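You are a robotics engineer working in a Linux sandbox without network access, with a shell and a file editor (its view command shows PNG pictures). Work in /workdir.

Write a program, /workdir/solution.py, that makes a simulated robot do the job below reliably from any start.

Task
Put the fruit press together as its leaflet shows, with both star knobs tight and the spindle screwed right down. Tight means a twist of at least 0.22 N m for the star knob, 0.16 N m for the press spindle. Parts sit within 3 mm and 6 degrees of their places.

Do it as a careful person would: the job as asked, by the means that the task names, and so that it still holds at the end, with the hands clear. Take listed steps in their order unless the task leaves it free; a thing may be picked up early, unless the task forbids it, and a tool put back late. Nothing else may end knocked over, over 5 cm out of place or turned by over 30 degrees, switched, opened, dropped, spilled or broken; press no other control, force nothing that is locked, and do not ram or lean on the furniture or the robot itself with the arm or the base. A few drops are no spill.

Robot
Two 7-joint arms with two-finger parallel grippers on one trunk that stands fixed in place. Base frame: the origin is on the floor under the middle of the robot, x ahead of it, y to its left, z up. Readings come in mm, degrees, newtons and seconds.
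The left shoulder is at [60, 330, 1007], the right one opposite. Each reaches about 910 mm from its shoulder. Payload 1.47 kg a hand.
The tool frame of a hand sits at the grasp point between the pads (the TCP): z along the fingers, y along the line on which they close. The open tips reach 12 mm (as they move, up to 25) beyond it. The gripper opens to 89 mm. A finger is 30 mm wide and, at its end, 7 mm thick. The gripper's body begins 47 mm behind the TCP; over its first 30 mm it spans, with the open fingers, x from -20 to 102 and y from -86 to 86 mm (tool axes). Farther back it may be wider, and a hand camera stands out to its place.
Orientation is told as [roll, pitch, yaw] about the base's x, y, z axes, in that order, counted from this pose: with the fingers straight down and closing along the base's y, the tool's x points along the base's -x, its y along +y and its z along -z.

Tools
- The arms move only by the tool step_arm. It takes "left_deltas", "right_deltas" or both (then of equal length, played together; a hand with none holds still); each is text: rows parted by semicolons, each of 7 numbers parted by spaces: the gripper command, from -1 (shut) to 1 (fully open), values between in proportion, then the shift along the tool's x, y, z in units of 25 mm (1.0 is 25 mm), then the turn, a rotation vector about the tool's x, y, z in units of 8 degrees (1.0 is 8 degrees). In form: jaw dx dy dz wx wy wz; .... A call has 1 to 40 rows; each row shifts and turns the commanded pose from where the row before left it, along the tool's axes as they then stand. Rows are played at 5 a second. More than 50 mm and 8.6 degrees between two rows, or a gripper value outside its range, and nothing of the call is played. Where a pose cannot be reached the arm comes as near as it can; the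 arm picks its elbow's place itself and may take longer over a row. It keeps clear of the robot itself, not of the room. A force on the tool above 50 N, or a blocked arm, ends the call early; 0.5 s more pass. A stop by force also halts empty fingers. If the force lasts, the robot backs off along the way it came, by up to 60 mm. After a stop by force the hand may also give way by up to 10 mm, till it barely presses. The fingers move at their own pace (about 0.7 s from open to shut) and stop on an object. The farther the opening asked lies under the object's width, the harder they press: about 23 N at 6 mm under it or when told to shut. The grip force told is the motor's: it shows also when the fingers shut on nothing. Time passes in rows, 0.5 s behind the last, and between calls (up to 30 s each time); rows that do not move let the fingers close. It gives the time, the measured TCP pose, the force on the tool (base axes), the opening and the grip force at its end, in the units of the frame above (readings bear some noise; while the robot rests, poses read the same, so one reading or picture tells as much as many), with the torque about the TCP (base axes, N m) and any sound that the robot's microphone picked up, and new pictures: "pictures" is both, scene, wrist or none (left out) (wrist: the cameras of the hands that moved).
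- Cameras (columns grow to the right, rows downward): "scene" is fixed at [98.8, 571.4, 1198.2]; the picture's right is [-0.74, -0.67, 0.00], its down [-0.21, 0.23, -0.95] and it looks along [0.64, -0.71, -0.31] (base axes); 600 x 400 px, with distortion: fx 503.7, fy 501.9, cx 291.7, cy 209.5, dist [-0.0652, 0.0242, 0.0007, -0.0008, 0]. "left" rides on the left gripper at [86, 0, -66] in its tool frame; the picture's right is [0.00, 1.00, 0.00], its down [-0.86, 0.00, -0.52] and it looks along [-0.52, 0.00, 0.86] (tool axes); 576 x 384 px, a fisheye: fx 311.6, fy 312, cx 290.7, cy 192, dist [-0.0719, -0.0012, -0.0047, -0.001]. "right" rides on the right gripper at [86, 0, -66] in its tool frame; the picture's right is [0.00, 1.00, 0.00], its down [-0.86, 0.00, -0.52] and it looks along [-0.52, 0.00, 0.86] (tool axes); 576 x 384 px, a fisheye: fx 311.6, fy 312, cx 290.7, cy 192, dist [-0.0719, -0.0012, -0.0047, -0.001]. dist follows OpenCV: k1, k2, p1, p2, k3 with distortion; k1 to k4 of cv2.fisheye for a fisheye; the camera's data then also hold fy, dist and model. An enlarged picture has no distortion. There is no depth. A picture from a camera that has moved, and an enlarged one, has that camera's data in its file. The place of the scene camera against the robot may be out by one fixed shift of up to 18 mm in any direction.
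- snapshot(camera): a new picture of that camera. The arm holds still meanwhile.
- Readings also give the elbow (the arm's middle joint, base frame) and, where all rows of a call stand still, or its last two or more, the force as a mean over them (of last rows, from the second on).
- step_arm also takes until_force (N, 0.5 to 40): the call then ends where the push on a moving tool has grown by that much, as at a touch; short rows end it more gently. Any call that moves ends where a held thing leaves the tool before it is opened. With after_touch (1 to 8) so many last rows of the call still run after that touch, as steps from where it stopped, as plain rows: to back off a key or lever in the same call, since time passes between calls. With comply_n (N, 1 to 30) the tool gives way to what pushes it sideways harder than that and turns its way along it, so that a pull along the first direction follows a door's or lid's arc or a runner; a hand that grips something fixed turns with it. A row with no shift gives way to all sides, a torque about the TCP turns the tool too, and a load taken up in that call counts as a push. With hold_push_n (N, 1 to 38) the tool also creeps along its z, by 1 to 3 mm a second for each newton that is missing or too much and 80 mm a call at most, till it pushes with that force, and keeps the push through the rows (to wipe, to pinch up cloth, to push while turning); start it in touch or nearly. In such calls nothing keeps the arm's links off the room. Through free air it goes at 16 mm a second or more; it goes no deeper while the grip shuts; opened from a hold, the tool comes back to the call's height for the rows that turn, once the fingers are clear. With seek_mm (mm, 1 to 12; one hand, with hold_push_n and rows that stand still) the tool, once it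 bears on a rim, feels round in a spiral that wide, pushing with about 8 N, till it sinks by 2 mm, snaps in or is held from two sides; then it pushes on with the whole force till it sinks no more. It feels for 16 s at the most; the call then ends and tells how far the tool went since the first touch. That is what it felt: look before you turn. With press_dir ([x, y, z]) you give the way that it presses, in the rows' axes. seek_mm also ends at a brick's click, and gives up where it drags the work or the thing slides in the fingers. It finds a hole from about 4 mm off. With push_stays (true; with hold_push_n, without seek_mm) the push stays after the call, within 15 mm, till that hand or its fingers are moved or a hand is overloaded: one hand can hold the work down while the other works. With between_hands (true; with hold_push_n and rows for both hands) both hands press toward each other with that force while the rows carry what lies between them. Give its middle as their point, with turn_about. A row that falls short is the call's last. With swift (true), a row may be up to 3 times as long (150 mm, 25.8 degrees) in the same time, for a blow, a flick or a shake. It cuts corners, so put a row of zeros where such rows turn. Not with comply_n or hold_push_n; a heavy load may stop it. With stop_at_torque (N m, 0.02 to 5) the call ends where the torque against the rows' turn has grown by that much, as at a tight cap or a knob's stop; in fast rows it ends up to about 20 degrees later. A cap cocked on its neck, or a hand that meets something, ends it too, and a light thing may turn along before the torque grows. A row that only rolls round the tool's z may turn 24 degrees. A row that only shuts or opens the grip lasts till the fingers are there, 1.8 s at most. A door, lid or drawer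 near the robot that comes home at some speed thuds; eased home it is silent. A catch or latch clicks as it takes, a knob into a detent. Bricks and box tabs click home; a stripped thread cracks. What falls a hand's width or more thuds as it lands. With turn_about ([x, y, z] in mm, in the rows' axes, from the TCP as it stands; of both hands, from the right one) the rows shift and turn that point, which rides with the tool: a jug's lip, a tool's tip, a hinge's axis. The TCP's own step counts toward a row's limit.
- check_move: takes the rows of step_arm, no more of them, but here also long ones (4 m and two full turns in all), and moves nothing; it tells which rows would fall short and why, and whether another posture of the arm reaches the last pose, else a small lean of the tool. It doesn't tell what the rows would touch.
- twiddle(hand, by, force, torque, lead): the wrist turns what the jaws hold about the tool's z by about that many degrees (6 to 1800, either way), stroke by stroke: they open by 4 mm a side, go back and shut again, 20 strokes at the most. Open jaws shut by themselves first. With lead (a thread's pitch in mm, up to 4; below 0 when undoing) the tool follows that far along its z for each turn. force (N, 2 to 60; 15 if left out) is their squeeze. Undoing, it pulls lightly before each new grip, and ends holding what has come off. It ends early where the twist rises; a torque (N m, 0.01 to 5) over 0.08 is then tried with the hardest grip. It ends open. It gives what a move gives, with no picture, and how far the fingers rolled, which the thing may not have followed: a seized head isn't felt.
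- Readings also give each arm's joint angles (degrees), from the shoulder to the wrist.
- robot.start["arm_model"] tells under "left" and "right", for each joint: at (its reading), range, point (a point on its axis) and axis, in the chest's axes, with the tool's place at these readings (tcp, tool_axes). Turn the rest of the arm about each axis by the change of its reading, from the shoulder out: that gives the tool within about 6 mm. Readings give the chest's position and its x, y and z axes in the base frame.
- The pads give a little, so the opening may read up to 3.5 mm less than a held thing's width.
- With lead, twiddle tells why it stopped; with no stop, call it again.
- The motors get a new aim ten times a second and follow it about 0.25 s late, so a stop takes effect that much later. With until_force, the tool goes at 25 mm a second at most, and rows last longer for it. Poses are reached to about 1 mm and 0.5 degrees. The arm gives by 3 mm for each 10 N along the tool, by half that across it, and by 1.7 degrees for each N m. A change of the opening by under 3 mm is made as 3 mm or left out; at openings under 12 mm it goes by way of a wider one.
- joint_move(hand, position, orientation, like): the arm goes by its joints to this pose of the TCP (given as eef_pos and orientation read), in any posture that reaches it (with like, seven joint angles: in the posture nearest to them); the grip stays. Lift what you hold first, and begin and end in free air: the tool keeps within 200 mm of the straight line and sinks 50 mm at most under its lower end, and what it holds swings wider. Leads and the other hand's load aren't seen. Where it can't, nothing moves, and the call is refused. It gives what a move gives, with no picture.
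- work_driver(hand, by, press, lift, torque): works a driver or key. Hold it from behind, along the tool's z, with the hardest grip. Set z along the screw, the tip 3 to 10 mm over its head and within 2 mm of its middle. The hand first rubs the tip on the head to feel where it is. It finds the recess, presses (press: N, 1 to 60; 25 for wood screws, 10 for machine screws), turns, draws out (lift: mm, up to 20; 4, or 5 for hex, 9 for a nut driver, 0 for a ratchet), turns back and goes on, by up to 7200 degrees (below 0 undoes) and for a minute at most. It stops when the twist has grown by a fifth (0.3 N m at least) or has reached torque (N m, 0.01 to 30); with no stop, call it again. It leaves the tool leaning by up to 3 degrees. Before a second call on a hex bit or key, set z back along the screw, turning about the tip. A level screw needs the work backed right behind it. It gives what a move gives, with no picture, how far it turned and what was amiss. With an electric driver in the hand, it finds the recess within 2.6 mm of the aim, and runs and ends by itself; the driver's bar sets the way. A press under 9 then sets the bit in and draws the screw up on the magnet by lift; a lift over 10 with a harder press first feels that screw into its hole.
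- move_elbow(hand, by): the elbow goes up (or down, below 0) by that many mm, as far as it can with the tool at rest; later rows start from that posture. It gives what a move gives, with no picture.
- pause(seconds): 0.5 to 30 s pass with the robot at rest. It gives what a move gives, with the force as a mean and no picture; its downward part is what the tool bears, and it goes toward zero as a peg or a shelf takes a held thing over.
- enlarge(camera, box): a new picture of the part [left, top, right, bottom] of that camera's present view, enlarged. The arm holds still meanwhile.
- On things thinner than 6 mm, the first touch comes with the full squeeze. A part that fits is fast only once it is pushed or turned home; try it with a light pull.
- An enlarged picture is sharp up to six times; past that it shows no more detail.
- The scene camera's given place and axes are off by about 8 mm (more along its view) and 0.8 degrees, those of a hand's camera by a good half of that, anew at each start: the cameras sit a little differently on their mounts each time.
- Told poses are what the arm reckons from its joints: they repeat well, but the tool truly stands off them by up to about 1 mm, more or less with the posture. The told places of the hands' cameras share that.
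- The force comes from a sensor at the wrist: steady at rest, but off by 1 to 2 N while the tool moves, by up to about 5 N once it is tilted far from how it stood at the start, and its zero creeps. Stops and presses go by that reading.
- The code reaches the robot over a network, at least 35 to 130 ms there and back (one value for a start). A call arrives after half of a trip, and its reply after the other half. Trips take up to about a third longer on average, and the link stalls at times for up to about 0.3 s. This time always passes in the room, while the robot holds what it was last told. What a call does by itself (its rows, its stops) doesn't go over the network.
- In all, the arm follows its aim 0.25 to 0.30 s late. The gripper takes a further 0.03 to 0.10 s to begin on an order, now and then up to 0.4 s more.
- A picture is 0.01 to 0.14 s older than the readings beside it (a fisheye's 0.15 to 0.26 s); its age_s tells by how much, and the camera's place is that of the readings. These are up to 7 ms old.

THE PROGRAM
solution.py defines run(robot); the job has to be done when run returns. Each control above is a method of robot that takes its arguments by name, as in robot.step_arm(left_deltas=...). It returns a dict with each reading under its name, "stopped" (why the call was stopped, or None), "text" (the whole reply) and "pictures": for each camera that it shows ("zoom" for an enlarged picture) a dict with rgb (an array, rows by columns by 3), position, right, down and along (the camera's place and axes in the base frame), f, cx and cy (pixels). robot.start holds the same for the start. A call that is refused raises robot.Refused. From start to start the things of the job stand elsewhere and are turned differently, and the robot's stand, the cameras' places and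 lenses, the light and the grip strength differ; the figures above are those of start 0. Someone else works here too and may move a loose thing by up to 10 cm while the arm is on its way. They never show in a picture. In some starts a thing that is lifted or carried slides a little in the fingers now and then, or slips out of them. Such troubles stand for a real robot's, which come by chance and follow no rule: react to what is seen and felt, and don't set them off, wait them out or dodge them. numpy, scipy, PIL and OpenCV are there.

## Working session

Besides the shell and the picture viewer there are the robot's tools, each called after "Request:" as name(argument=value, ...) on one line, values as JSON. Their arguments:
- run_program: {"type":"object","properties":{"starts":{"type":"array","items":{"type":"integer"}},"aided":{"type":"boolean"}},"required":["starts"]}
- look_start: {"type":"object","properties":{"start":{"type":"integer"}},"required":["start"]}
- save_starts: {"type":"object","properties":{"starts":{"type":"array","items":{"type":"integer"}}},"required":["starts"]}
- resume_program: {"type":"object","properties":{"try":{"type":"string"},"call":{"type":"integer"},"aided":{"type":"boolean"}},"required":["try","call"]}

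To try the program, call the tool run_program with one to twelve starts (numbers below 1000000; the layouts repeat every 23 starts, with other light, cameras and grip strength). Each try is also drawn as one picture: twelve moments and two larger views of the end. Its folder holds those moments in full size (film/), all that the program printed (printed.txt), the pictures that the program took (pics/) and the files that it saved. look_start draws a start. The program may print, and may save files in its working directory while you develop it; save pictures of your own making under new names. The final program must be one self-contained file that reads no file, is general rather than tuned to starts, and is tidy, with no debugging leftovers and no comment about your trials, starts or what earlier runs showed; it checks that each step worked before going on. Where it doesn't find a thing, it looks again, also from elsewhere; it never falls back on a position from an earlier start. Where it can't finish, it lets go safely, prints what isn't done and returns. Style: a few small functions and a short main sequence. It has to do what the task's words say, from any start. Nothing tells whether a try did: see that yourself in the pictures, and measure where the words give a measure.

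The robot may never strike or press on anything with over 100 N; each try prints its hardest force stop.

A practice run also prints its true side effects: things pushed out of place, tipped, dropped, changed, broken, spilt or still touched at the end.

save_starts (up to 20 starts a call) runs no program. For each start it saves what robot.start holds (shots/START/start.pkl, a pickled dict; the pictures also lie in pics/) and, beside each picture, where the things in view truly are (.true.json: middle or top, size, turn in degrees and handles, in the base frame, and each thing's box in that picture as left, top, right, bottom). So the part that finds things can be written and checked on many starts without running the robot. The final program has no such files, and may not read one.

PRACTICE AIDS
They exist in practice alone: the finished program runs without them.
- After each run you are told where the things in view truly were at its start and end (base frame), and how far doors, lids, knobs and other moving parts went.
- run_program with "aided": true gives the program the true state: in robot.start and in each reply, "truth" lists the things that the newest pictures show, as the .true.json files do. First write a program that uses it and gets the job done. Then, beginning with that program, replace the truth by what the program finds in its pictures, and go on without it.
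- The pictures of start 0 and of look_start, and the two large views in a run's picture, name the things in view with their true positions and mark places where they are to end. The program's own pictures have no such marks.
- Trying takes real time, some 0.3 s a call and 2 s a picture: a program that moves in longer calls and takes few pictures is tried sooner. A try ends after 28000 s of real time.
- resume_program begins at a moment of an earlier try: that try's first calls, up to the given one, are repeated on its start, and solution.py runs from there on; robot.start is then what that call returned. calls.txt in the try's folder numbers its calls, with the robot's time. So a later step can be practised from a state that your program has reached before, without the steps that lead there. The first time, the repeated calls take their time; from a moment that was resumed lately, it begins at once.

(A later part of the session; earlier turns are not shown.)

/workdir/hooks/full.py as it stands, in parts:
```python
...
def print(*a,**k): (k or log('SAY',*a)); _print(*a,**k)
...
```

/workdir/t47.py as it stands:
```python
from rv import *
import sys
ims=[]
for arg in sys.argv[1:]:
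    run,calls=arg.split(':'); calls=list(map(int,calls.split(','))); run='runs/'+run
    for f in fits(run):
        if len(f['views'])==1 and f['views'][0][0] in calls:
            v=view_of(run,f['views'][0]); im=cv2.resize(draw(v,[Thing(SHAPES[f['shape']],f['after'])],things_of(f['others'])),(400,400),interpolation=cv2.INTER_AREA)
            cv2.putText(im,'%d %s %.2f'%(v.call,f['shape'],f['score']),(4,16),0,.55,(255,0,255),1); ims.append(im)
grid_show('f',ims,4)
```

```bash
cd /workdir; sed -n '/^# The open hand comes to a grip/,$p' src/1_geometry.py; cat src/2_arm.py
```

```text
# The open hand comes to a grip, and leaves it, along the fingers for the length lead, and else straight down.
Grip = namedtuple("Grip", "pose width opening cost lead")
# Grips that cost so much hold a thing askew; they serve only to get it to a free place.
ROUGH = 20


def grip_at(top, heading, lean, forward, depth, width, opening, cost=0.0, lead=0):
    """A grip whose fingers reach so far forward of the point top and so deep under it, in the thing's axes."""
    tip = shift(forward - 15 * abs(cos(lean)), 0, 15 * cos(90 - lean) - depth)
    pose = shift(*top) @ turn("z", heading) @ tip @ pointing(0, lean) @ shift(z=-finger_reach(width))
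    return Grip(pose, width, opening, cost + abs(lean - 28) / 15, lead)


def all_round(top, heading, forward, depth, width, leans=(35, 45, 55, 67, 79, 90), frames=(UPRIGHT,), play=10, cost=5, lead=20):
    """Grips by which a thing can be taken lying and be turned over, with the camera on either side."""
    return [Grip(frame @ grip_at(top, heading, lean, forward, depth, width, 0).pose @ turn("z", roll), width, width + play, cost, lead)
            for lean in leans for roll in (0, 180) for frame in frames]


GRIPS = {
    STAVE: [grip_at((0, 0, 100), 0, lean, forward, depth, 10, 17, (22 - depth) / 5 + (forward - 13) / 9)
            for lean in (10, 20, 30, 40) for forward in (13, 18, 22) for depth in (22, 16, 11)]
    + [grip_at((0, 0, 100), 90, lean, 30 * cos(lean) - 3, 11.3, 24, 29, 3) for lean in (15, 25, 35, 45)]
    + [grip for heading, forward, width, play, cost in (
        (90, 2.5, 24, 10, 5), (0, 8, 10, 10, 5), (90, 1.5, 24, 5, 9), (83, 0, 24, 7, ROUGH), (97, 0, 24, 7, ROUGH),
        (73, 7, 24, 10, ROUGH), (107, 7, 24, 10, ROUGH), (-20, 2, 10, 12, ROUGH), (20, 2, 10, 12, ROUGH))
       for depth in (32, 48, 65, 82, 98, 112)
       for grip in all_round((0, 0, 100), heading, forward, depth, width, play=play, cost=cost)],
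    HOOP: [grip_at((0, side * 62.7, 18), 0, lean, 30 * cos(lean) + 0.4 * (lean - 45), 13, 16.5, 32)
           for side in (-1, 1) for lean in (25, 35, 45, 52, 60)]
    + [grip for side in (-1, 1)
       for grip in all_round((0, side * 62.7, 18), 0, 21, 13, 16.5, (35, 45, 55), (UPRIGHT, overturned(18)))],
    PLATE: [grip_at((0, 0, 85), 0, lean, 15, depth, 32, 48, (30 - depth) / 8)
            for lean in (10, 20, 30, 40, 50, 60) for depth in (30, 22)]
    + all_round((0, 0, 85), 0, 11, 32, 32, (60, 70, 80, 90))
    + all_round((0, 0, 53), 0, 15, 18, 15, (0,), (shift(z=7.9) @ ON_FACE,), 16, ROUGH),
    SLEEVE: [grip_at((0, 0, 60), 0, lean, 14, depth, 22, opening, (38 - opening) / 10 + (28 - depth) / 8)
             for lean in (0, 10, 20, 30, 40, 50) for depth, opening in ((28, 38), (18, 30))]
    + all_round((0, 0, 60), 0, 8, 32, 22) + all_round((0, 0, 60), 0, 8, 58, 22),
    BEAM: [grip_at((x, 0, 22), 0, lean, 15, depth, 36, opening, abs(x) / 30 + (52 - opening) / 5)
           for x in (-55, -30, 0, 30, 55) for lean in (10, 20, 30, 40) for depth, opening in ((18, 52), (18, 46), (11, 42))]
    + [grip for x in (-110, -45, 45, 110) for top, depth, width, frames in (
        (22, 18, 36, (UPRIGHT, overturned(22))), (18, 28, 22, (shift(z=11) @ ON_FACE,)))
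       for grip in all_round((x, 0, top), 0, 15, depth, width, (20, 40, 55), frames, cost=3 + abs(x) / 15)],
    KNOB: [grip_at((0, 0, 26), heading, lean, 15, depth, 33, opening, (46 - opening) / 6)
           for heading in (0, 180) for lean in (0, 10, 20, 30, 40) for depth, opening in ((21, 46), (11 + lean / 5, 40))]
    + [grip for heading in (90, 270)
       for grip in all_round((0, 0, 26), heading, 12, 22, 33, (15, 35, 55, 75), (UPRIGHT, overturned(26)))]
    + all_round((0, 0, 18), 0, 15, 28, 26, (10, 28, 46), [shift(z=13) @ turn("x", a) @ turn("z", b) for a in (-90, 90) for b in (0, 180)]),
    SPINDLE: [grip_at((0, 0, 82), 0, lean, 14, 28, 28, 42) for lean in (10, 20, 30, 40, 50, 60)]
    + [grip for lean, depth in ((55, 47), (68, 47.5), (80, 47.3), (90, 46), (105, 44.8), (120, 45.5)) for forward in (10, 7)
       for grip in all_round((0, 0, 82), 90, forward, depth, 28, (lean,), cost=15 - forward + abs(lean - 80) / 8, lead=48)]
    + all_round((0, 0, 0), 90, 7, -2, 9, (80, 100))
    + [grip for x in (-34, 34) for heading in (0, 180)
       for grip in all_round((x, 0, 0), heading, 15, 9, 8, (0, 20), (shift(z=BAR_HEIGHT) @ ON_FACE,))],
}


# ---------------------------------------------------------------- driving an arm

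CAMERA = shift(86, 0, -66) @ turn("y", -31.2) @ turn("z", 90)
DOWNWARD = turn("y", 180)
POSTURE = [0, 0, 0, 110, 0, 60, 0]


def line(start, end, stride=40, swing=8.4):
    """Poses in even steps from start (left out) to end."""
    step = step_between(start, end)
    count = int(max(norm(step[:3]) / stride, norm(step[3:]) / swing)) + 1
    return [start @ nudge(step * (i + 1) / count) for i in range(count)]


def arc(pose, axis, start, end, swing):
    """The pose turned about the upright line through axis, in even steps from the angle start (left out) to end."""
    return [swung(pose, axis, angle) for angle in np.linspace(start, end, int(abs(end - start) / swing) + 2)[1:]]


class Arm:
    """One arm: its readings, its camera, the opening asked of its fingers and what it holds."""

    def __init__(self, robot, side):
        self.robot, self.side = robot, side
        self.model, self.chest = robot.start["arm_model"][side], shift(*robot.start["chest position"])
        self.shoulder = moved(self.chest, self.model["point"][0])
        self.lens = robot.start["pictures"][side]
        self.mount, self.table_tones = np.eye(4), None
        self.load = self.grip = None
        self.read(robot.start)
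        self.opening, self.aim = self.width, self.pose

    def read(self, reply):
        self.pose = shift(*reply[self.side + "_eef_pos"])
        self.pose[:3, :3] = Rotation.from_euler("xyz", reply[self.side + "_orientation"], degrees=True).as_matrix()
        self.pose = self.pose @ DOWNWARD
        self.width, self.joints = reply[self.side + "_width"], np.array(reply[self.side + "_joint angles"])
        self.force = np.array(reply[self.side + "_wrist_force"])
        self.torque = np.array(reply[self.side + "_wrist_torque"])
        if self.load:
            self.load.pose = self.pose @ inv(self.grip)

    def is_contorted(self):
        """Whether the joints have drifted far from the posture with the elbow up."""
        return (np.abs(self.joints - POSTURE) > (80, 90, 115, 180, 150, 64, 170)).any()

    def tool_at(self, joints):
        """The tool's pose at these joint angles."""
        pose, tool = self.chest, shift(*self.model["tcp"])
        for point, axis, angle in zip(self.model["point"], self.model["axis"], joints - self.model["at"]):
            pose = pose @ shift(*point) @ nudge(np.r_[0, 0, 0, np.multiply(angle, axis)]) @ inv(shift(*point))
        tool[:3, :3] = np.transpose(self.model["tool_axes"])
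        return pose @ tool

    def wrist(self, tools):
        """Where the middle of the wrist lies from the shoulder at these tool poses, and the way from it to the hand."""
        back = tools[..., :3, 3] - 246.8 * tools[..., :3, 2] - self.shoulder
        outward = square_to(tools[..., :3, 2], back)
        return back - 76 * outward, outward

    def strain(self, tools, slack=0):
        """How awkward these tool poses are: stretched, cramped, with the wrist straight or rolled. Infinite beyond reach."""
        wrist, outward = self.wrist(tools)
        length = norm(wrist, axis=-1, keepdims=True)
        along, fingers = wrist / length, tools[..., :3, 2]
        droop = 12.8 + np.degrees(np.arccos(np.clip((34716 + length ** 2) / (702.4 * length), -1, 1)))
        forearm = along * cos(droop) - square_to(along, UP) * cos(90 - droop)
        under = angle_between(square_to(forearm, fingers), square_to(forearm, -UP)) < 125
        bend, roll = angle_between(forearm, fingers) * np.where(under, 1, -1), angle_between(outward, tools[..., :3, 0])
        spare = 648.8 - length[..., 0]
        strain = (np.maximum(45 - spare, 0) + np.maximum(spare - 260, 0) / 3 + np.maximum(30 - bend, 0)) / 15 + (roll / 90) ** 2
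        margin = np.min([spare - 6, 390 - spare, 168 - roll, bend - 8], axis=0)
        return np.where((margin > -slack) & (fingers[..., 2] < 0.1), strain, np.inf)

    def play(self, poses, strained=False, **options):
        """Passes through the poses; returns why the arm stopped, or None.

        The steps count from the measured pose or, where the arm may be strained against something, from its last aim.
        """
        jaw = np.clip(self.opening / 44.45 - 1, -1, 1)
        for first in range(0, len(poses), 36):
            start = self.aim if strained else self.pose
            lead_in = [] if options.get("swift") else line(start, poses[first], 48, 8.5)[:-1]
            batch = [start, *lead_in, *poses[first:first + 36]]
            rows = [np.r_[jaw, step_between(a, b) / (25, 25, 25, 8, 8, 8)] for a, b in zip(batch, batch[1:])]
            text = ";".join(" ".join(f"{value:.5f}" for value in row) for row in rows)
            reply = self.robot.step_arm(**{self.side + "_deltas": text}, **options)
            self.read(reply)
            self.aim = self.pose if reply["stopped"] else batch[-1]
            dropped = "left the tool" in (reply["stopped"] or "")
            if self.load and (self.width < 4 or dropped):
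                lost, self.load = self.load, None
                lost.in_doubt = True
                raise Trouble(f"the {lost.shape.name} slipped out of the fingers")
            if dropped:
                return self.play(poses[-1:], **options)
            if reply["stopped"]:
                return reply["stopped"]
        return None

    def check_at(self, goal):
        if norm(self.pose[:3, 3] - goal[:3, 3]) > 8:
            raise FellShort(f"the {self.side} arm fell short")

    def travel(self, poses, **options):
        """Moves through free air."""
        stopped = self.play(poses + poses[-1:], **options)
        self.aim = self.pose
        if stopped:
            raise Trouble(f"the {self.side} arm was stopped: {stopped}")
        self.check_at(poses[-1])

    def feel(self, goals, force, stride=8):
        """Goes through the goals until the push has grown by force; true if it touched."""
        if self.play([pose for a, b in zip([self.pose] + goals, goals) for pose in line(a, b, stride)], until_force=force):
            return True
        self.check_at(goals[-1])
        return False

    def set_opening(self, opening):
        self.opening = opening
        self.play([self.aim], strained=True)

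    def twist(self, axis):
        """The torque on the hand about the upright line through axis, in N m."""
        return (self.torque + np.cross(self.pose[:3, 3] - axis, self.force) / 1000)[2]

    def swing_to(self, goal):
        """Goes to goal by the joints, into the posture with the elbow up; if they are wound up, in stages no lower than it."""
        stages = np.linspace(self.joints, POSTURE, 6)[1:-1] if self.is_contorted() else []
        for pose, joints in [(self.tool_at(joints), joints.tolist()) for joints in stages] + [(goal, POSTURE)]:
            angles = Rotation.from_matrix((pose @ inv(DOWNWARD))[:3, :3]).as_euler("xyz", degrees=True)
            position = [*pose[:2, 3].tolist(), float(max(pose[2, 3], goal[2, 3]))]
            with suppress(self.robot.Refused):
                self.read(self.robot.joint_move(hand=self.side, position=position, orientation=angles.tolist(), like=joints))
        self.aim = self.pose

    def picture(self, point, radius):
        """An enlarged picture of all within radius of point."""
        x, y, z = moved(inv(self.pose @ CAMERA @ self.mount), point)
        angle = np.arctan2(np.hypot(x, y), z)
        scale = self.lens["f"] * angle * (1 + self.lens["dist"][0] * angle ** 2) / max(np.hypot(x, y), 1e-6)
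        size = np.array(self.lens["rgb"].shape[1::-1])
        half = np.clip(self.lens["f"] * np.arctan(max(radius, 64) / norm((x, y, z))), 48, size[1] / 2)
        centre = np.clip((self.lens["cx"] + scale * x, self.lens["cy"] + scale * y), half, size - half)
        reply = self.robot.enlarge(camera=self.side, box=[int(v) for v in (*centre - half, *centre + half)])
        return View(reply["pictures"]["zoom"], self)
```

```bash
cd /workdir; sed -n 258,285p src/4_plan.py; cat ev.sh jl.sh lg.sh; ls runs | tail -14; for s in 48 59 61; do echo == $s; ./ev.sh 028_start$s | cut -c1-170 | tail -50; done
```

```text
        while way := cheapest_way(costs, fees):
            if all(step in checked for step in way):
                leg = Leg(*holds[way[0][0]], checked[way[0]], checked[way[1]], goals[way[1][1]])
                if self.route(leg.arm, raised(leg.take.pose @ leg.grip.pose, HOVER), raised(
                        leg.put.pose @ leg.grip.pose, leg.goal.hover), leg.grip.width, leg.take.thing, leg.grip.pose):
                    return leg
                costs[way[1]] = np.inf
            for hold, place in way:
                if (hold, place) not in checked:
                    checked[hold, place] = self.best_clear(*holds[hold], places[place], efforts[place][hold], goals[place].swing)
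                    costs[hold, place] = checked[hold, place].cost
                    if np.isinf(costs[hold, place]):
                        break
        return None

    def plan(self, things, goal, failures):
        """The next leg that brings one of the things toward the goal, straight there or else by stations, or None."""
        return self.first_leg(things, [goal], failures) or self.first_leg(things, [goal, *self.stations(things[0])], failures)

    def clearing(self, thing, failures):
        """The leg that takes the nearest movable neighbour of a thing away, or None. Staves may leave their sockets."""
        def apart(points):
            return KDTree(thing.points[:, :2]).query(points[:, :2])[0].min()

        movable = [other for other in self.things if other is not thing and other.shape in GRIPS and apart(other.points) < 65
                   and (not other.fitted or other.shape is thing.shape is STAVE)]
        legs = (self.first_leg([other], [goal], failures) for other in sorted(movable, key=lambda other: apart(other.points))
                for goal in sorted(self.stations(other), key=lambda goal: norm(step_between(other.pose, goal.pose) * (1, 1, 1, 9, 9, 1)))
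#!/bin/bash
echo "== $1"; awk -v a=${2:-0} -v b=${3:-99999} '{n=substr($1,2)+0; if(n>=a && n<=b) print}' runs/$1/log.txt | grep -E "SAY|EXAMINED|FOUND|DRAG|CLEARING|NO PLAN|FAILED|END|left the tool|FORCED" | sed -E 's/Trying again, as //; s/ F \[.*//; s/([0-9])\.[0-9]([] ,)])/\1\2/g; s/ +/ /g; s/ out of the fingers//' | grep -v "to be shoved" | awk '{k=$0; sub(/^[^ ]* /,"",k); if(k!=p) print; p=k}' | cut -c1-170
jl () 
{ 
    awk -v a=$2 -v b=$3 '{n=substr($1,2)+0; if(n>=a && n<=b && ($2=="l"||$2=="r"||$2=="SAY"||$2=="TAKE"||$2=="REFUSED"||$2=="FORCED"||$2=="DRAG"||$2=="EXAMINED"||$2=="FOUND")) print}' runs/$1/log.txt | sed -E 's/ F \[[^]]*\] T \[[^]]*\]//; s/ +/ /g; s/ of \[[^]]*\]//; s/\.[0-9]//g; s/hand out of reach, approached as far as the arm can//; s/\(1 is at the shoulder\)//' | cut -c1-${4:-220}
}
jl "$@"
#!/bin/bash
# lg.sh run from to : log lines between calls, joints cut
awk -v a=${2:-37} -v b=${3:-99999} '{n=substr($1,2)+0; if($1 !~ /^\[/) n=last; last=n; if(n>=a && n<=b) print}' runs/$1/log.txt | sed -E 's/ j \[[^]]*\]//; s/ +/ /g; s/ of \[[^]]*\]//; s/ [0-9.]+s$//' | cut -c1-${4:-230}
026_start23
027_start23
028_start29
028_start46
028_start47
028_start48
028_start50
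028_start51
028_start52
028_start55
028_start57
028_start59
028_start61
028_start63
== 48
== 028_start48
[560] END real 2232 rss 393 cpu 121
== 59
[220] NO PLAN for stave [866 -151 743]
[270] SAY the stave is not where it was
[299] EXAMINED 1.02 [713 235 795] up [0.00 -0.18 0.98]
[299] FOUND truth ([713, 289, 797], 20, -87) ([714, 236, 796], 10, -90)
[299] NO PLAN for stave [866 -151 743]
[321] SAY the stave was missed
[350] EXAMINED 0.97 [713 290 795] up [-0.31 0.17 0.93]
[350] FOUND truth ([713, 290, 797], 21, -87)
[350] NO PLAN for stave [866 -151 743]
[390] SAY the stave was missed
[425] EXAMINED 0.98 [698 312 796] up [0.00 0.18 0.98]
[425] FOUND truth ([699, 312, 796], 10, -90)
[425] NO PLAN for stave [866 -151 743]
[477] l t1078 22 [654 149 901] [0 24 163]
[477] SAY the stave slipped
[506] EXAMINED 0.99 [730 225 760] up [0.08 0.93 0.35]
[506] FOUND truth ([730, 225, 762], 110, 82)
[506] NO PLAN for stave [866 -151 743]
[537] CLEARING None 114s
[537] DRAG press stave from [866 -150 742] by [-10 -38 0] right (861 -146 775) lean50 h38 
[541] SAY the right arm fell short
[576] EXAMINED 0.98 [865 -153 743] up [0.00 1.00 0.00]
[576] FOUND truth ([866, -154, 745], 90, -145)
[576] NO PLAN for stave [865 -153 743]
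[576] CLEARING None 99s
[576] DRAG push stave from [865 -153 743] by [0 32 0] right (858 -195 768) lean50 h35 
[615] EXAMINED 0.95 [873 -139 742] up [0.00 1.00 0.00]
[615] FOUND truth ([873, -138, 745], 90, -150)
[615] NO PLAN for stave [873 -139 742]
[615] CLEARING None 97s
[615] DRAG push stave from [873 -139 742] by [-21 36 0] right (899 -201 767) lean50 h34 
[654] EXAMINED 0.91 [866 -123 743] up [0.00 1.00 0.00]
[654] FOUND truth ([866, -124, 745], 90, -150)
[654] NO PLAN for stave [866 -124 743]
[654] CLEARING None 81s
[654] DRAG push stave from [866 -123 743] by [-10 40 0] right (876 -191 768) lean50 h35 
[693] EXAMINED 0.96 [866 -105 742] up [0.00 1.00 0.00]
[693] FOUND truth ([867, -106, 745], 90, -145)
[693] NO PLAN for stave [866 -106 743]
[693] CLEARING None 72s
[693] DRAG push stave from [866 -105 742] by [-11 19 0] right (892 -168 768) lean50 h36 
[732] EXAMINED 0.92 [860 -95 742] up [0.00 1.00 0.00]
[732] FOUND truth ([861, -95, 745], 90, -147)
[732] NO PLAN for stave [861 -96 742]
[732] CLEARING None 66s
[732] STEP FAILED staves a stave could not be brought to its place
[803] SAY the crossbeam is not where it was
[830] EXAMINED 1.02 [518 82 753] up [0.00 0.00 1.00]
[830] FOUND truth ([518, 82, 754], 0, -82)
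[1103] END real 4962 rss 428 cpu 1154
== 61
== 028_start61
[316] SAY the star knob is not where it was
[347] EXAMINED 0.84 [643 -214 753] up [0.00 0.00 1.00]
[347] FOUND truth
[371] SAY the right arm fell short
[372] SAY the right arm was stopped: stopped in row 5 (right hand): the force on the tool passed its limit at 50 N (the readings are from after the stop); the commanded p
[374] r t775 17 [694 117 981] [0 41 179]
[374] SAY the star knob slipped
[401] EXAMINED 0.89 [724 117 941] up [0.00 0.00 1.00]
[401] FOUND truth
[630] END real 2571 rss 431 cpu 216
```

```bash
cd /workdir; ls runs/028_start48; cat runs/028_start48/printed.txt | tail -40 | cut -c1-200; grep -a -n "TAKE" runs/028_start48/log.txt | cut -c1-150 | tail -14
```

```text
calls.txt
film
film.png
fits.pkl
log.txt
pics
printed.txt
solution.py
state_113.pkl
state_128.pkl
state_143.pkl
state_164.pkl
state_179.pkl
state_194.pkl
state_209.pkl
state_224.pkl
state_245.pkl
state_263.pkl
state_280.pkl
state_295.pkl
state_311.pkl
state_329.pkl
state_38.pkl
state_422.pkl
state_442.pkl
state_513.pkl
state_528.pkl
state_53.pkl
state_560.pkl
state_68.pkl
state_83.pkl
state_98.pkl
world.pkl
211:[128] TAKE stave r g39 w24 take (697 186 864) lean45 h-0  c8.6 | put (769 -75 899) lean45 h30  c6.8 gap14 
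233:[143] TAKE stave l g18 w10 take (635 249 854) lean30 h90  c9.6 | put (667 -120 875) lean30 h-60  c1.2 gap0 
261:[164] TAKE stave l g18 w10 take (707 312 854) lean30 h-90  c8.3 | put (713 -40 875) lean30 h0  c1.4 gap0 
283:[179] TAKE stave l g27 w10 take (707 276 854) lean40 h-90  c7.7 | put (683 -56 875) lean40 h30  c2.6 gap0 
305:[194] TAKE stave l g37 w24 take (707 224 865) lean25 h-0  c6.8 | put (673 -71 900) lean25 h-30  c4.6 gap14 
327:[209] TAKE stave l g35 w10 take (635 305 865) lean40 h-90  c9.5 | put (665 -95 886) lean40 h-90  c1.8 gap0 
349:[224] TAKE hoop r g1 w16 take (814 -415 775) lean35 h31  c6.9 | put (766 -149 897) lean35 h45  c4.6 gap9 
377:[245] TAKE pressing plate l g4 w32 take (874 251 825) lean30 h1  c9.8 | put (717 -95 871) lean30 h-30  c1.1 gap0 
402:[263] TAKE sleeve r g6 w22 take (512 122 802) lean30 h-6  c8.8 | put (718 -226 902) lean30 h45  c0.8 gap0 
426:[280] TAKE sleeve r g6 w22 take (561 233 802) lean30 h86  c6.3 | put (717 10 902) lean30 h45  c0.7 gap0 
448:[295] TAKE crossbeam r g30 w36 take (545 -65 774) lean30 h83  c6.5 | put (726 -110 934) lean30 h90  c2.3 gap0 
471:[311] TAKE star knob r g16 w33 take (541 -281 775) lean30 h84  c9.7 | put (720 9 966) lean30 h60  c0.5 gap0 
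593:[422] TAKE star knob r g6 w33 take (546 -402 775) lean30 h-76  c8.3 | put (719 -226 966) lean30 h45  c0.5 gap0 
695:[513] TAKE spindle r g14 w28 take (732 -507 772) lean10 h-104 CAMLOW c12.2 | put (711 -92 947) lean80 h-30  c3.0 gap0 
```

```bash
cd /workdir; for s in 29 46 47 48 50 51 52 55 57 59 61 63; do echo $s $(grep -a SLOW runs/028_start$s/log.txt | sed -E 's/ +/ /g' | cut -c1-40 | tr '\n' ';'); done | cut -c1-260
```

```text
29 [423] SLOW 0.46;[514] SLOW 0.46;
46 [408] SLOW 0.43;[510] SLOW 0.41;
47 [422] SLOW 0.46;[513] SLOW 0.39;
48 [420] SLOW 0.32;[511] SLOW 0.33;
50 [433] SLOW 0.37;[524] SLOW 0.37;
51 [405] SLOW 0.38;[495] SLOW 0.26;[505] SLOW 0.37;
52 [440] SLOW 0.42;[531] SLOW 0.41;
55 [482] SLOW 0.41;[572] SLOW 0.57;
57 [470] SLOW 0.44;[561] SLOW 0.51;
59 [958] SLOW 0.55;[1050] SLOW 0.51;
61 [470] SLOW 0.38;[575] SLOW 0.44;
63 [355] SLOW 0.03;[365] SLOW -0.01;[387] SLOW -0.01;[441] SLOW 0.48;[531] SLOW 0.34;
```

```bash
cd /workdir; ./lg.sh 028_start48 222 262 200; tail -5 runs/028_start48/calls.txt
```

```text
[222] l t448 1 [664.6 -95.3 882.3] [-0.3 39.8 89.8] F [0.3 -0.3 -0.3] T [-0.01 0.01 -0.03] w 17.2
[223] l t450 6 [665.2 -95.6 938.6] [-0.3 39.8 89.8] F [0.2 -0.2 0.0] T [0.01 0.00 -0.02] w 17.2
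[224] fit stave pics 224 1 at [664.5 -101.1 770.3] step [-1.0 -0.6 2.0 -0.0 -0.0 0.0] score 0.97 share 0.89
[224] truth-fit [0.5 0.1 -3.3] tilt 0 vs 0.0 yaw -0.3
[224] DONE stave
[224] PUT_IN hoop [725.5 -100.3 854.2] real 989
[224] planned in
[224] TAKE hoop r g1 w16 take (814 -415 775) lean35 h31 c6.9 | put (766 -149 897) lean35 h45 c4.6 gap9 
[225] l t458 18 [619.4 540.6 1080.8] [0.1 24.8 -179.9] F [0.6 -0.4 -0.4] T [0.07 0.04 0.03] w 17.2
[226] l t459 1 [625.4 481.1 1081.3] [-0.3 16.0 178.2] F [0.6 -0.8 -0.4] T [0.10 0.04 0.06] w 17.2
[227] l t460 1 [617.8 435.2 1081.1] [-1.8 10.1 177.5] F [0.8 -0.5 -0.6] T [0.08 0.07 0.01] w 17.2
[228] l t462 1 [606.1 397.3 1081.1] [-3.3 7.8 177.6] F [0.5 -0.8 -0.6] T [0.11 0.03 0.03] w 17.2
[229] l t463 1 [593.5 362.3 1081.2] [-3.2 8.0 178.3] F [0.6 -0.1 0.2] T [0.00 0.06 0.00] w 17.2
[230] l t465 1 [620.4 538.5 1081.1] [-0.1 25.0 179.9] F [0.4 -0.2 -0.6] T [0.03 -0.01 0.01] w 17.2
[231] r t468 10 [814.4 -413.1 830.6] [0.4 34.9 -149.2] F [0.5 0.3 -0.2] T [-0.02 0.07 0.00] w 32.0
[232] fit hoop pics 232 1 at [786.8 -358.2 741.2] step [-0.2 -0.5 0.0 0.0 0.0 -0.0] score 0.58 share 0.85
[232] truth-fit [-0.8 0.2 -0.5] tilt 0 vs 0.0 yaw -50.5
[233] r t469 4 [813.4 -414.5 815.7] [-0.3 35.3 -149.6] F [0.4 0.2 -0.2] T [-0.01 0.05 0.00] w 32.0
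[234] r t472 7 {'until_force': 6} [813.8 -415.2 774.5] [0.3 34.8 -149.3] F [0.6 0.3 0.1] T [-0.03 0.11 0.00] w 32.0
[235] r t473 1 [814.1 -415.5 776.1] [0.5 34.9 -149.1] F [0.9 0.3 1.3] T [-0.08 0.02 0.03] w 14.9
[236] r t474 5 [813.7 -415.2 799.9] [0.1 34.7 -149.4] F [0.6 -0.1 -2.3] T [-0.02 -0.01 0.02] w 14.9
[237] r t482 22 [765.9 -148.5 937.0] [0.1 34.8 -134.7] F [0.5 0.4 -1.5] T [-0.10 0.02 0.01] w 14.9
[238] fit hoop pics 238 1 at [724.9 -100.4 903.7] step [-0.2 -0.3 -0.2 0.1 -0.0 -0.1] score 0.94 share 0.74
[238] truth-fit [-0.9 0.4 -2.0] tilt 0 vs 0.0 yaw -50.4
[239] fit base pics 239 1 at [725.4 -99.5 741.2] step [-0.1 0.7 0.0 0.0 0.0 -0.0] score 0.86 share 0.43
[240] r t483 2 [765.9 -148.7 937.0] [0.1 34.7 -134.7] F [0.5 0.3 -1.5] T [-0.09 0.03 0.02] w 14.9
[241] r t485 4 {'until_force': 6} [766.1 -146.9 907.7] [-0.2 35.3 -134.9] F [0.3 0.2 -1.7] T [-0.07 0.00 0.00] w 14.9
[242] r t487 4 {'until_force': 5} [766.9 -148.3 898.5] [-0.1 35.1 -134.9] F [0.6 0.5 0.9] T [0.09 -0.01 0.03] w 14.9
[243] r t488 1 [766.2 -147.4 897.0] [0.4 34.5 -134.6] F [0.5 0.3 -0.1] T [-0.03 0.09 0.01] w 32.3
[244] r t490 6 [766.9 -148.2 952.3] [0.5 34.5 -134.6] F [0.4 0.4 -0.2] T [-0.03 0.08 0.00] w 32.3
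[245] fit hoop pics 245 1 at [725.7 -99.6 859.2] step [0.2 0.7 5.0 0.3 -0.2 0.0] score 0.54 share 0.85
[245] truth-fit [-0.6 -0.4 1.6] tilt 6 vs 0.3 yaw -51.3
[245] DONE hoop
[245] PUT_IN pressing plate [725.5 -100.3 787.2] real 1052
[245] planned in
[245] TAKE pressing plate l g4 w32 take (874 251 825) lean30 h1 c9.8 | put (717 -95 871) lean30 h-30 c1.1 gap0 
[246] r t495 12 [618.3 -540.3 1079.7] [-0.3 24.9 179.6] F [0.7 0.5 0.1] T [-0.06 0.11 -0.03] w 32.3
[247] r t496 1 [620.1 -539.9 1081.1] [-0.3 24.9 179.6] F [0.4 0.2 -0.1] T [-0.01 0.06 0.00] w 32.3
[248] l t500 12 [873.8 252.0 880.8] [0.1 29.8 -178.8] F [0.7 0.0 -0.8] T [-0.01 -0.01 -0.01] w 47.9
[249] fit pressing plate pics 249 1 at [884.5 251.2 741.2] step [-0.1 -0.2 0.0 0.0 0.0 0.0] score 0.82 share 0.91
[249] truth-fit [-0.5 -0.2 -1.2] tilt 0 vs 0.0 yaw 43.8
[250] l t501 4 [874.1 251.6 865.1] [0.1 29.8 -178.8] F [0.6 -0.3 -0.7] T [0.03 0.00 0.02] w 47.9
[251] l t504 7 {'until_force': 6} [874.3 250.8 824.4] [-0.3 30.2 -179.0] F [0.5 -0.2 -0.5] T [0.03 -0.01 0.04] w 47.9
[252] l t505 1 [874.4 250.8 824.6] [-0.3 30.2 -179.0] F [0.6 -0.1 -0.2] T [0.02 0.02 0.04] w 31.7
[253] l t506 5 [874.2 250.8 849.2] [-0.2 30.2 -179.0] F [0.5 -0.2 -2.3] T [0.03 -0.01 0.02] w 31.7
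[254] l t515 30 [717.2 -95.8 976.1] [0.3 30.6 150.5] F [0.9 -0.3 -2.1] T [0.05 0.06 0.00] w 31.7
[255] fit pressing plate pics 255 1 at [726.4 -101.7 893.2] step [0.4 -0.0 -0.0 -0.2 -0.1 -0.1] score 0.84 share 0.88
[255] truth-fit [-1.4 0.3 -1.2] tilt 1 vs 0.5 yaw 43.6
[256] fit base pics 256 1 at [725.8 -100.7 741.2] step [0.3 -0.4 0.0 0.0 0.0 -0.1] score 0.79 share 0.57
[257] l t517 2 [716.4 -95.1 976.1] [-0.4 30.3 150.2] F [0.5 -0.3 -2.1] T [0.03 0.02 0.00] w 31.7
[258] l t518 2 {'until_force': 6} [716.7 -95.3 962.1] [-0.4 30.2 149.7] F [0.6 -0.4 -1.7] T [0.08 0.08 0.02] w 31.7
[259] l t521 32 {'until_force': 5} [717.7 -96.4 932.7] [-0.4 30.2 149.6] F [2.5 -1.5 -1.3] T [0.00 -0.03 0.00] w 31.7 stopped in row 12 (left hand): the force on the tool changed by as much as was ask
[260] l t530 1 {'hold_push_n': 6, 'seek_mm': 4} [730.1 -103.5 886.6] [0.5 25.0 151.1] F [4.2 -1.4 0.3] T [-0.06 -0.09 -0.01] w 31.7 the left tool went since the first touch: [12.6, -7.6, -46.2]
[261] l t532 1 [730.5 -103.8 885.9] [0.5 25.1 151.1] F [0.7 -0.1 -0.6] T [-0.01 0.03 0.00] w 47.9
[262] l t534 6 [729.0 -103.7 940.4] [0.4 24.9 151.1] F [0.7 -0.4 -0.5] T [0.04 0.04 0.01] w 47.9
556 1165.2 s step_arm
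557 1166.4 s step_arm
558 1168.0 s step_arm
559 1171.2 s step_arm
560 1172.1 s joint_move
```

View /workdir/runs/028_start48/film.png

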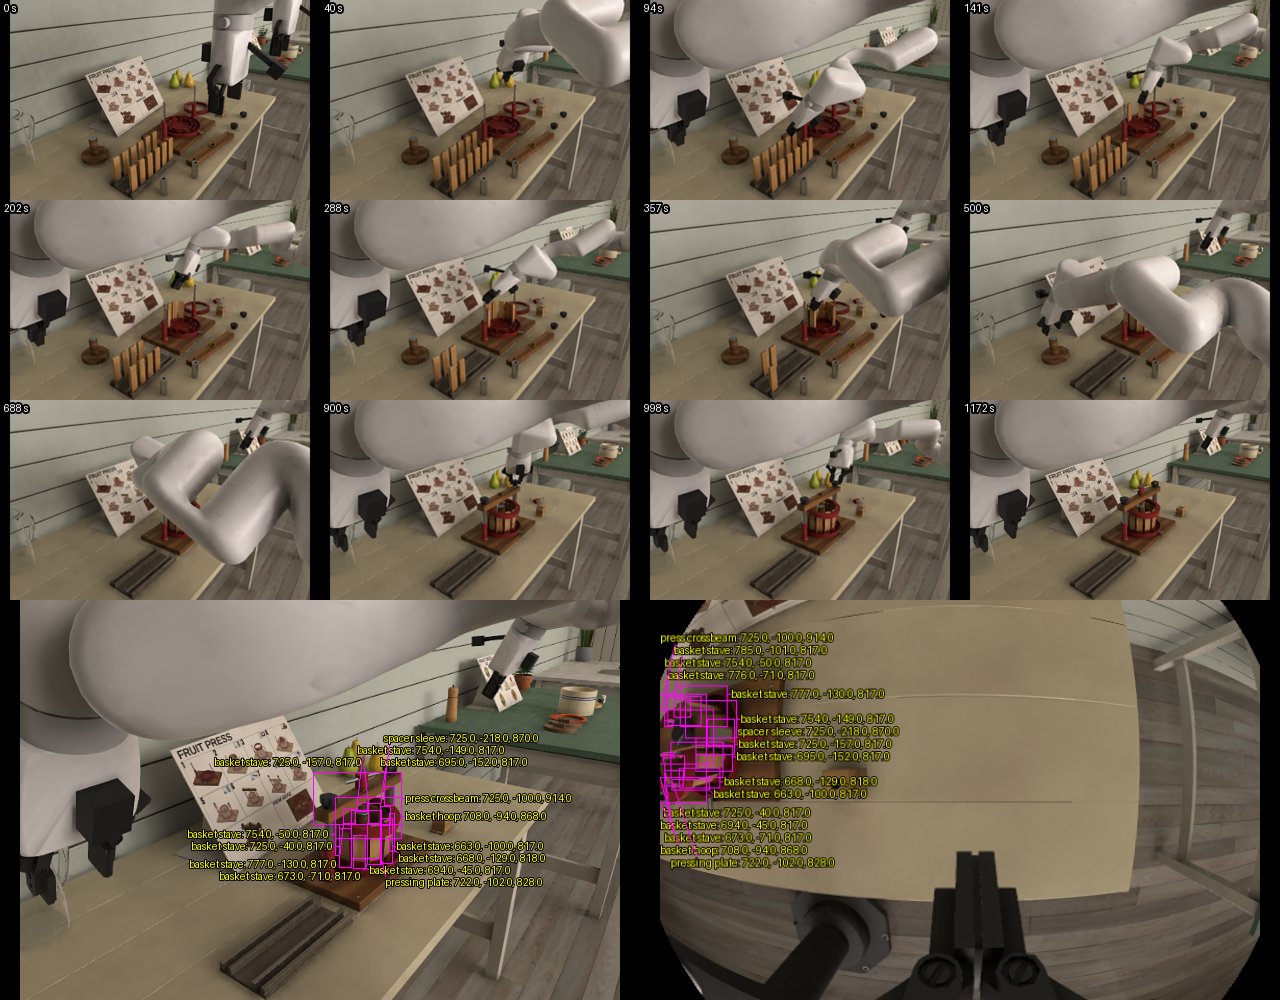

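```bash
cd /workdir; for r in runs/023_* runs/028_* runs/02[0-2]_*; do [ -f $r/log.txt ] || continue; echo -n "$(basename $r) "; grep -a -B2 "DONE hoop" $r/log.txt | head -2 | sed -E 's/ +/ /g; s/fit hoop pics [0-9]+ 1 at \[[^]]*\]//; s/yaw.*//' | tr '\n' ' '; grep -a "TAKE hoop" $r/log.txt | tail -1| grep -o "gap[0-9]*"; done | cut -c1-190; python t47.py 028_start48:245,238,255
```

```text
023_start23 [251]  step [1.4 -0.0 1.9 -0.1 0.1 0.0] of [3 3 6 2 2 0] score 0.96 share 0.85 0.2s [251] truth-fit [-1.2 0.3 -0.3] tilt 0 vs 0.2  gap9
023_start24 [245]  step [0.7 -1.1 1.0 -0.1 0.0 -0.0] of [3 3 6 2 2 0] score 0.96 share 0.83 0.2s [245] truth-fit [-1.0 0.2 0.6] tilt 0 vs 0.1  gap9
023_start25 [277]  step [0.5 0.5 1.4 -0.0 -0.1 0.0] of [3 3 6 2 2 0] score 0.75 share 0.85 0.1s [277] truth-fit [-0.2 -0.1 -0.1] tilt 0 vs 0.1  gap9
023_start27 [267]  step [0.8 0.1 1.8 -0.0 0.0 -0.0] of [3 3 6 2 2 0] score 0.84 share 0.85 0.1s [267] truth-fit [-0.8 0.9 -0.1] tilt 0 vs 0.1  gap9
023_start28 [295]  step [1.0 -1.0 1.1 -0.2 0.1 0.0] of [3 3 6 2 2 0] score 0.82 share 0.85 0.2s [295] truth-fit [-1.3 0.3 0.0] tilt 0 vs 0.2  gap9
023_start29 023_start32 [271]  step [0.4 0.0 1.4 -0.0 0.0 0.0] of [3 3 6 2 2 0] score 0.87 share 0.85 0.1s [271] truth-fit [-0.2 -0.1 -0.7] tilt 0 vs 0.1  gap9
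023_start36 [399]  step [-0.3 -0.5 0.8 -0.1 0.1 0.0] of [3 3 6 2 2 0] score 0.81 share 0.84 0.2s [399] truth-fit [-0.1 1.8 0.2] tilt 0 vs 0.1  gap9
023_start38 [287]  step [1.1 -1.2 1.6 -0.1 -0.0 0.0] of [3 3 6 2 2 0] score 0.95 share 0.83 0.4s [287] truth-fit [-1.6 0.8 0.2] tilt 0 vs 0.1  gap9
023_start40 [249]  step [0.2 -0.7 1.4 -0.1 0.0 0.0] of [3 3 6 2 2 0] score 0.81 share 0.82 0.2s [249] truth-fit [-0.0 0.9 1.5] tilt 0 vs 0.1  gap9
023_start41 [246]  step [0.2 -0.2 1.3 -0.1 0.0 0.0] of [3 3 6 2 2 0] score 0.83 share 0.82 0.2s [246] truth-fit [-0.3 0.8 1.7] tilt 0 vs 0.1  gap9
023_start62 [245]  step [-0.1 0.6 1.5 -0.1 0.1 0.0] of [3 3 6 2 2 0] score 0.83 share 0.84 0.2s [245] truth-fit [0.4 -0.8 0.7] tilt 0 vs 0.1  gap9
028_start29 [245]  step [-0.0 0.1 1.6 -0.1 0.0 0.0] of [3 3 6 2 2 0] score 0.97 share 0.83 0.2s [245] truth-fit [-1.4 0.1 -0.1] tilt 0 vs 0.1  gap9
028_start46 [251]  step [0.9 -0.2 0.6 -0.1 0.1 -0.0] of [3 3 6 2 2 0] score 0.85 share 0.84 0.3s [251] truth-fit [-0.4 1.0 0.2] tilt 0 vs 0.1  gap9
028_start47 [245]  step [0.6 -0.2 1.0 -0.1 0.0 -0.0] of [3 3 6 2 2 0] score 0.91 share 0.85 0.1s [245] truth-fit [-0.2 0.2 1.3] tilt 0 vs 0.1  gap9
028_start48 [245]  step [0.2 0.7 5.0 0.3 -0.2 0.0] of [3 3 6 2 2 0] score 0.54 share 0.85 0.6s [245] truth-fit [-0.6 -0.4 1.6] tilt 6 vs 0.3  gap9
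028_start50 [259]  step [0.2 -0.2 1.4 -0.0 0.0 0.0] of [3 3 6 2 2 0] score 0.86 share 0.84 0.2s [259] truth-fit [-0.5 0.8 -1.7] tilt 0 vs 0.0  gap9
028_start51 [251]  step [0.8 -0.0 1.5 -0.1 0.0 -0.0] of [3 3 6 2 2 0] score 0.85 share 0.84 0.2s [251] truth-fit [-0.8 -0.5 -0.5] tilt 0 vs 0.1  gap9
028_start52 [249]  step [0.9 0.3 0.6 -0.0 0.1 -0.0] of [3 3 6 2 2 0] score 0.81 share 0.84 0.4s [249] truth-fit [-0.3 -0.1 2.2] tilt 0 vs 0.1  gap9
028_start55 [307]  step [-0.1 0.5 0.9 -0.0 0.1 -0.0] of [3 3 6 2 2 0] score 0.73 share 0.79 0.2s [307] truth-fit [0.4 -0.7 -1.9] tilt 0 vs 0.1  gap9
028_start57 [289]  step [0.3 1.3 1.2 0.0 0.1 0.0] of [3 3 6 2 2 0] score 0.82 share 0.85 0.2s [289] truth-fit [-0.7 -0.4 -0.8] tilt 0 vs 0.1  gap9
028_start59 [747]  step [0.6 0.3 0.7 0.1 0.1 -0.0] of [3 3 6 2 2 0] score 0.76 share 0.83 0.2s [747] truth-fit [0.2 -1.0 2.8] tilt 0 vs 0.1  gap0
028_start61 [251]  step [1.0 0.4 1.6 -0.0 0.0 -0.0] of [3 3 6 2 2 0] score 0.80 share 0.85 0.1s [251] truth-fit [-0.5 -0.4 -0.7] tilt 0 vs 0.0  gap9
028_start63 [245]  step [-0.4 0.4 1.2 -0.0 -0.1 -0.0] of [3 3 6 2 2 0] score 0.83 share 0.83 0.2s [245] truth-fit [-0.8 -0.3 -0.7] tilt 0 vs 0.1  gap9
020_start1 020_start12 020_start15 020_start17 020_start2 020_start3 020_start4 020_start5 020_start7 021_start31 [288]  step [1.0 -0.7 1.5 -0.0 0.2 0.0] of [3 3 6 2 2 0] score 0.85 share 0.
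021_start33 [285]  step [0.9 2.6 1.8 -0.0 0.1 0.0] of [3 3 6 2 2 0] score 0.77 share 0.80 0.1s [285] truth-fit [-0.6 -0.0 0.4] tilt 0 vs 0.1  gap9
021_start34 [245]  step [-0.3 -0.3 1.0 -0.0 0.1 0.0] of [3 3 6 2 2 0] score 0.86 share 0.85 0.2s [245] truth-fit [0.4 -0.8 -1.1] tilt 0 vs 0.1  gap9
021_start37 [249]  step [0.6 0.2 1.0 -0.1 0.0 0.0] of [3 3 6 2 2 0] score 0.84 share 0.85 0.2s [249] truth-fit [0.1 0.4 -0.6] tilt 0 vs 0.1  gap9
021_start39 [267]  step [0.7 -0.0 1.2 -0.1 -0.0 -0.0] of [3 3 6 2 2 0] score 0.92 share 0.84 0.2s [267] truth-fit [-0.6 0.7 1.7] tilt 0 vs 0.1  gap9
021_start42 [246]  step [-0.0 -0.8 1.8 -0.0 0.1 -0.0] of [3 3 6 2 2 0] score 0.80 share 0.84 0.2s [246] truth-fit [0.0 0.0 -0.4] tilt 0 vs 0.1  gap9
022_start49 [245]  step [-0.1 0.2 1.7 -0.0 0.1 -0.0] of [3 3 6 2 2 0] score 0.87 share 0.85 0.2s [245] truth-fit [-0.0 0.3 -0.8] tilt 0 vs 0.1  gap9
022_start53 [246]  step [0.4 -0.4 1.3 -0.1 0.1 -0.0] of [3 3 6 2 2 0] score 0.86 share 0.83 0.1s [246] truth-fit [-0.3 0.2 0.6] tilt 0 vs 0.1  gap9
022_start54 [267]  step [1.3 -0.8 1.3 -0.0 0.0 -0.0] of [3 3 6 2 2 0] score 0.85 share 0.85 0.2s [267] truth-fit [-1.3 -0.3 0.1] tilt 0 vs 0.0  gap9
022_start56 [245]  step [1.2 0.6 1.3 0.0 0.1 -0.0] of [3 3 6 2 2 0] score 0.73 share 0.77 0.2s [245] truth-fit [0.0 0.1 0.5] tilt 0 vs 0.1  gap9
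022_start58 [297]  step [-0.6 -0.5 1.4 -0.1 0.0 0.0] of [3 3 6 2 2 0] score 0.82 share 0.82 0.2s [297] truth-fit [-0.8 -0.1 -0.8] tilt 0 vs 0.1  gap9
022_start60 [254]  step [0.7 0.2 1.8 -0.2 0.1 0.0] of [3 3 6 2 2 0] score 0.86 share 0.85 0.2s [254] truth-fit [-1.1 1.0 0.0] tilt 0 vs 0.2  gap9
```

View /workdir/tmp/f.png

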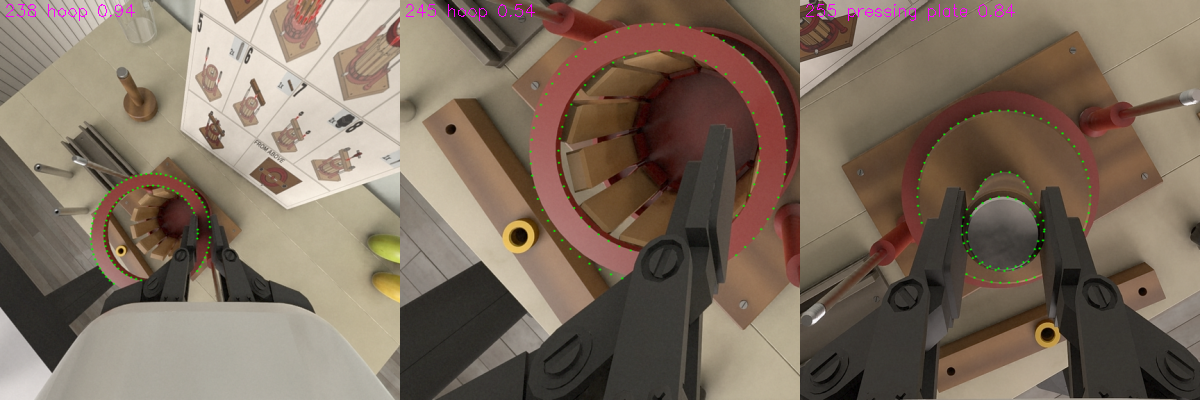

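```bash
cd /workdir; cat t47.py; cat rv.py | head -60; for r in runs/02[1-8]_*; do [ -f $r/log.txt ] || continue; grep -a -B2 -E "DONE " $r/log.txt | grep -a " fit " | sed -E "s/ +/ /g; s/^\[[0-9]+\] fit ([a-z ]+) pics.*step \[([^]]*)\].*score ([0-9.]+) share ([0-9.]+).*/\1|\2|\3|\4|$(basename $r)/"; done > tmp/finals.txt; python - <<'E'
import numpy as np, collections
d=collections.defaultdict(list)
for l in open('/workdir/tmp/finals.txt'):
    p=l.strip().split('|')
    if len(p)==5: d[p[0]].append(([float(v) for v in p[1].split()],float(p[2]),float(p[3]),p[4]))
for k,v in d.items():
    s=np.array([x[1] for x in v]); st=np.array([x[0] for x in v])
    print(k,len(v),'score pct',np.percentile(s,[0,2,10,50]).round(2),'z',np.percentile(st[:,2],[0,2,50,98,100]).round(1),'xy',np.percentile(np.hypot(st[:,0],st[:,1]),[50,98,100]).round(1), 'share', np.percentile([x[2] for x in v],[0,50]))
E
```

```text
from rv import *
import sys
ims=[]
for arg in sys.argv[1:]:
    run,calls=arg.split(':'); calls=list(map(int,calls.split(','))); run='runs/'+run
    for f in fits(run):
        if len(f['views'])==1 and f['views'][0][0] in calls:
            v=view_of(run,f['views'][0]); im=cv2.resize(draw(v,[Thing(SHAPES[f['shape']],f['after'])],things_of(f['others'])),(400,400),interpolation=cv2.INTER_AREA)
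            cv2.putText(im,'%d %s %.2f'%(v.call,f['shape'],f['score']),(4,16),0,.55,(255,0,255),1); ims.append(im)
grid_show('f',ims,4)
"""replay views of a run"""
from ba import *
import json,glob
SHAPES={s.name:s for s in list(globals().values()) if isinstance(s,Shape) and s is not FULL_RACK}
def things_of(d):
    out=[]
    for n,p,f in d: t=Thing(SHAPES[n],p); t.fitted=f; out.append(t)
    return out
@lru_cache(None)
def picmap(run):
    calls=[int(l.split()[0]) for l in open(run+'/calls.txt') if 'enlarge' in l]
    files=sorted(glob.glob(run+'/pics/*_zoom.png'),key=lambda f:int(f.split('/')[-1].split('_')[0]))
    if '/018_' in run:
        for l in open(run+'/log.txt'):
            if '] REFUSED' in l: k=int(l[1:l.index(']')]); calls=[c+(c>=k) for c in calls]
    return dict(zip(calls[::-1],files[::-1]))
def view_of(run,rec,mount=None):
    call,side,tool,width,m=rec; p=dev.load(picmap(run)[call]); a=FA(); a.side=side; a.pose=tool; a.width=width; a.mount=m if mount is None else mount
    v=View(p,a); v.call=call; return v
def fits(run): return pickle.load(open(run+'/fits.pkl','rb'))
def survey_of(run):
    W=pickle.load(open(run+'/world.pkl','rb')); F=fits(run)
    return W,[view_of(run,r,W['arms'][r[1]]['mount']) for r in F[0]['views']]
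class R: pass
def bench_of(W,things=True):
    r=R(); r.start=pickle.load(open('shots/0/start.pkl','rb')); b=Bench(r); b.table=W['table']
    if things: b.things=things_of(W['things'])
    return b
def show_fits(run,calls,name='f',size=400,cols=4):
    ims=[]
    for f in fits(run):
        if len(f['views'])==1 and f['views'][0][0] in calls:
            v=view_of(run,f['views'][0]); im=cv2.resize(draw(v,[Thing(SHAPES[f['shape']],f['after'])],things_of(f['others'])),(size,size),interpolation=cv2.INTER_AREA)
            cv2.putText(im,'%d %s %.2f'%(v.call,f['shape'],f['score']),(4,16),0,.55,(255,255,0),1); ims.append(im)
    grid_show(name,ims,cols)
def grid_show(name,ims,cols=4):
    cols=min(cols,len(ims)); ims=ims+[np.zeros_like(ims[0])]*(-len(ims)%cols)
    dev.show(name,np.vstack([np.hstack(ims[i:i+cols]) for i in range(0,len(ims),cols)]))
stave 419 score pct [0.85 0.94 0.97 1.  ] z [-0.6  1.   2.4  3.8  4.5] xy [0.6 1.6 6.1] share [0.66 0.89]
hoop 35 score pct [0.54 0.67 0.75 0.84] z [0.6 0.6 1.4 2.9 5. ] xy [0.7 2.  2.8] share [0.77 0.84]
pressing plate 35 score pct [0.61 0.62 0.65 0.74] z [-2.4 -1.2  3.   4.9  5.2] xy [1.5 2.9 3. ] share [0.8  0.88]
sleeve 84 score pct [0.86 0.88 0.9  0.94] z [0.6 0.7 1.3 2.3 3. ] xy [0.8 2.1 2.5] share [0.85 0.89]
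crossbeam 41 score pct [0.69 0.83 0.9  0.94] z [0.2 0.3 1.1 2.8 3.6] xy [0.9 1.8 1.9] share [0.76 0.83]
star knob 82 score pct [0.7  0.73 0.8  0.88] z [-2.3 -1.8 -0.3  0.7  0.9] xy [0.6 1.6 1.8] share [1. 1.]
spindle 31 score pct [0.5  0.51 0.6  0.74] z [-1.2 -0.8  1.3  2.9  3. ] xy [0.9 3.  4.4] share [0.62 0.74]
```

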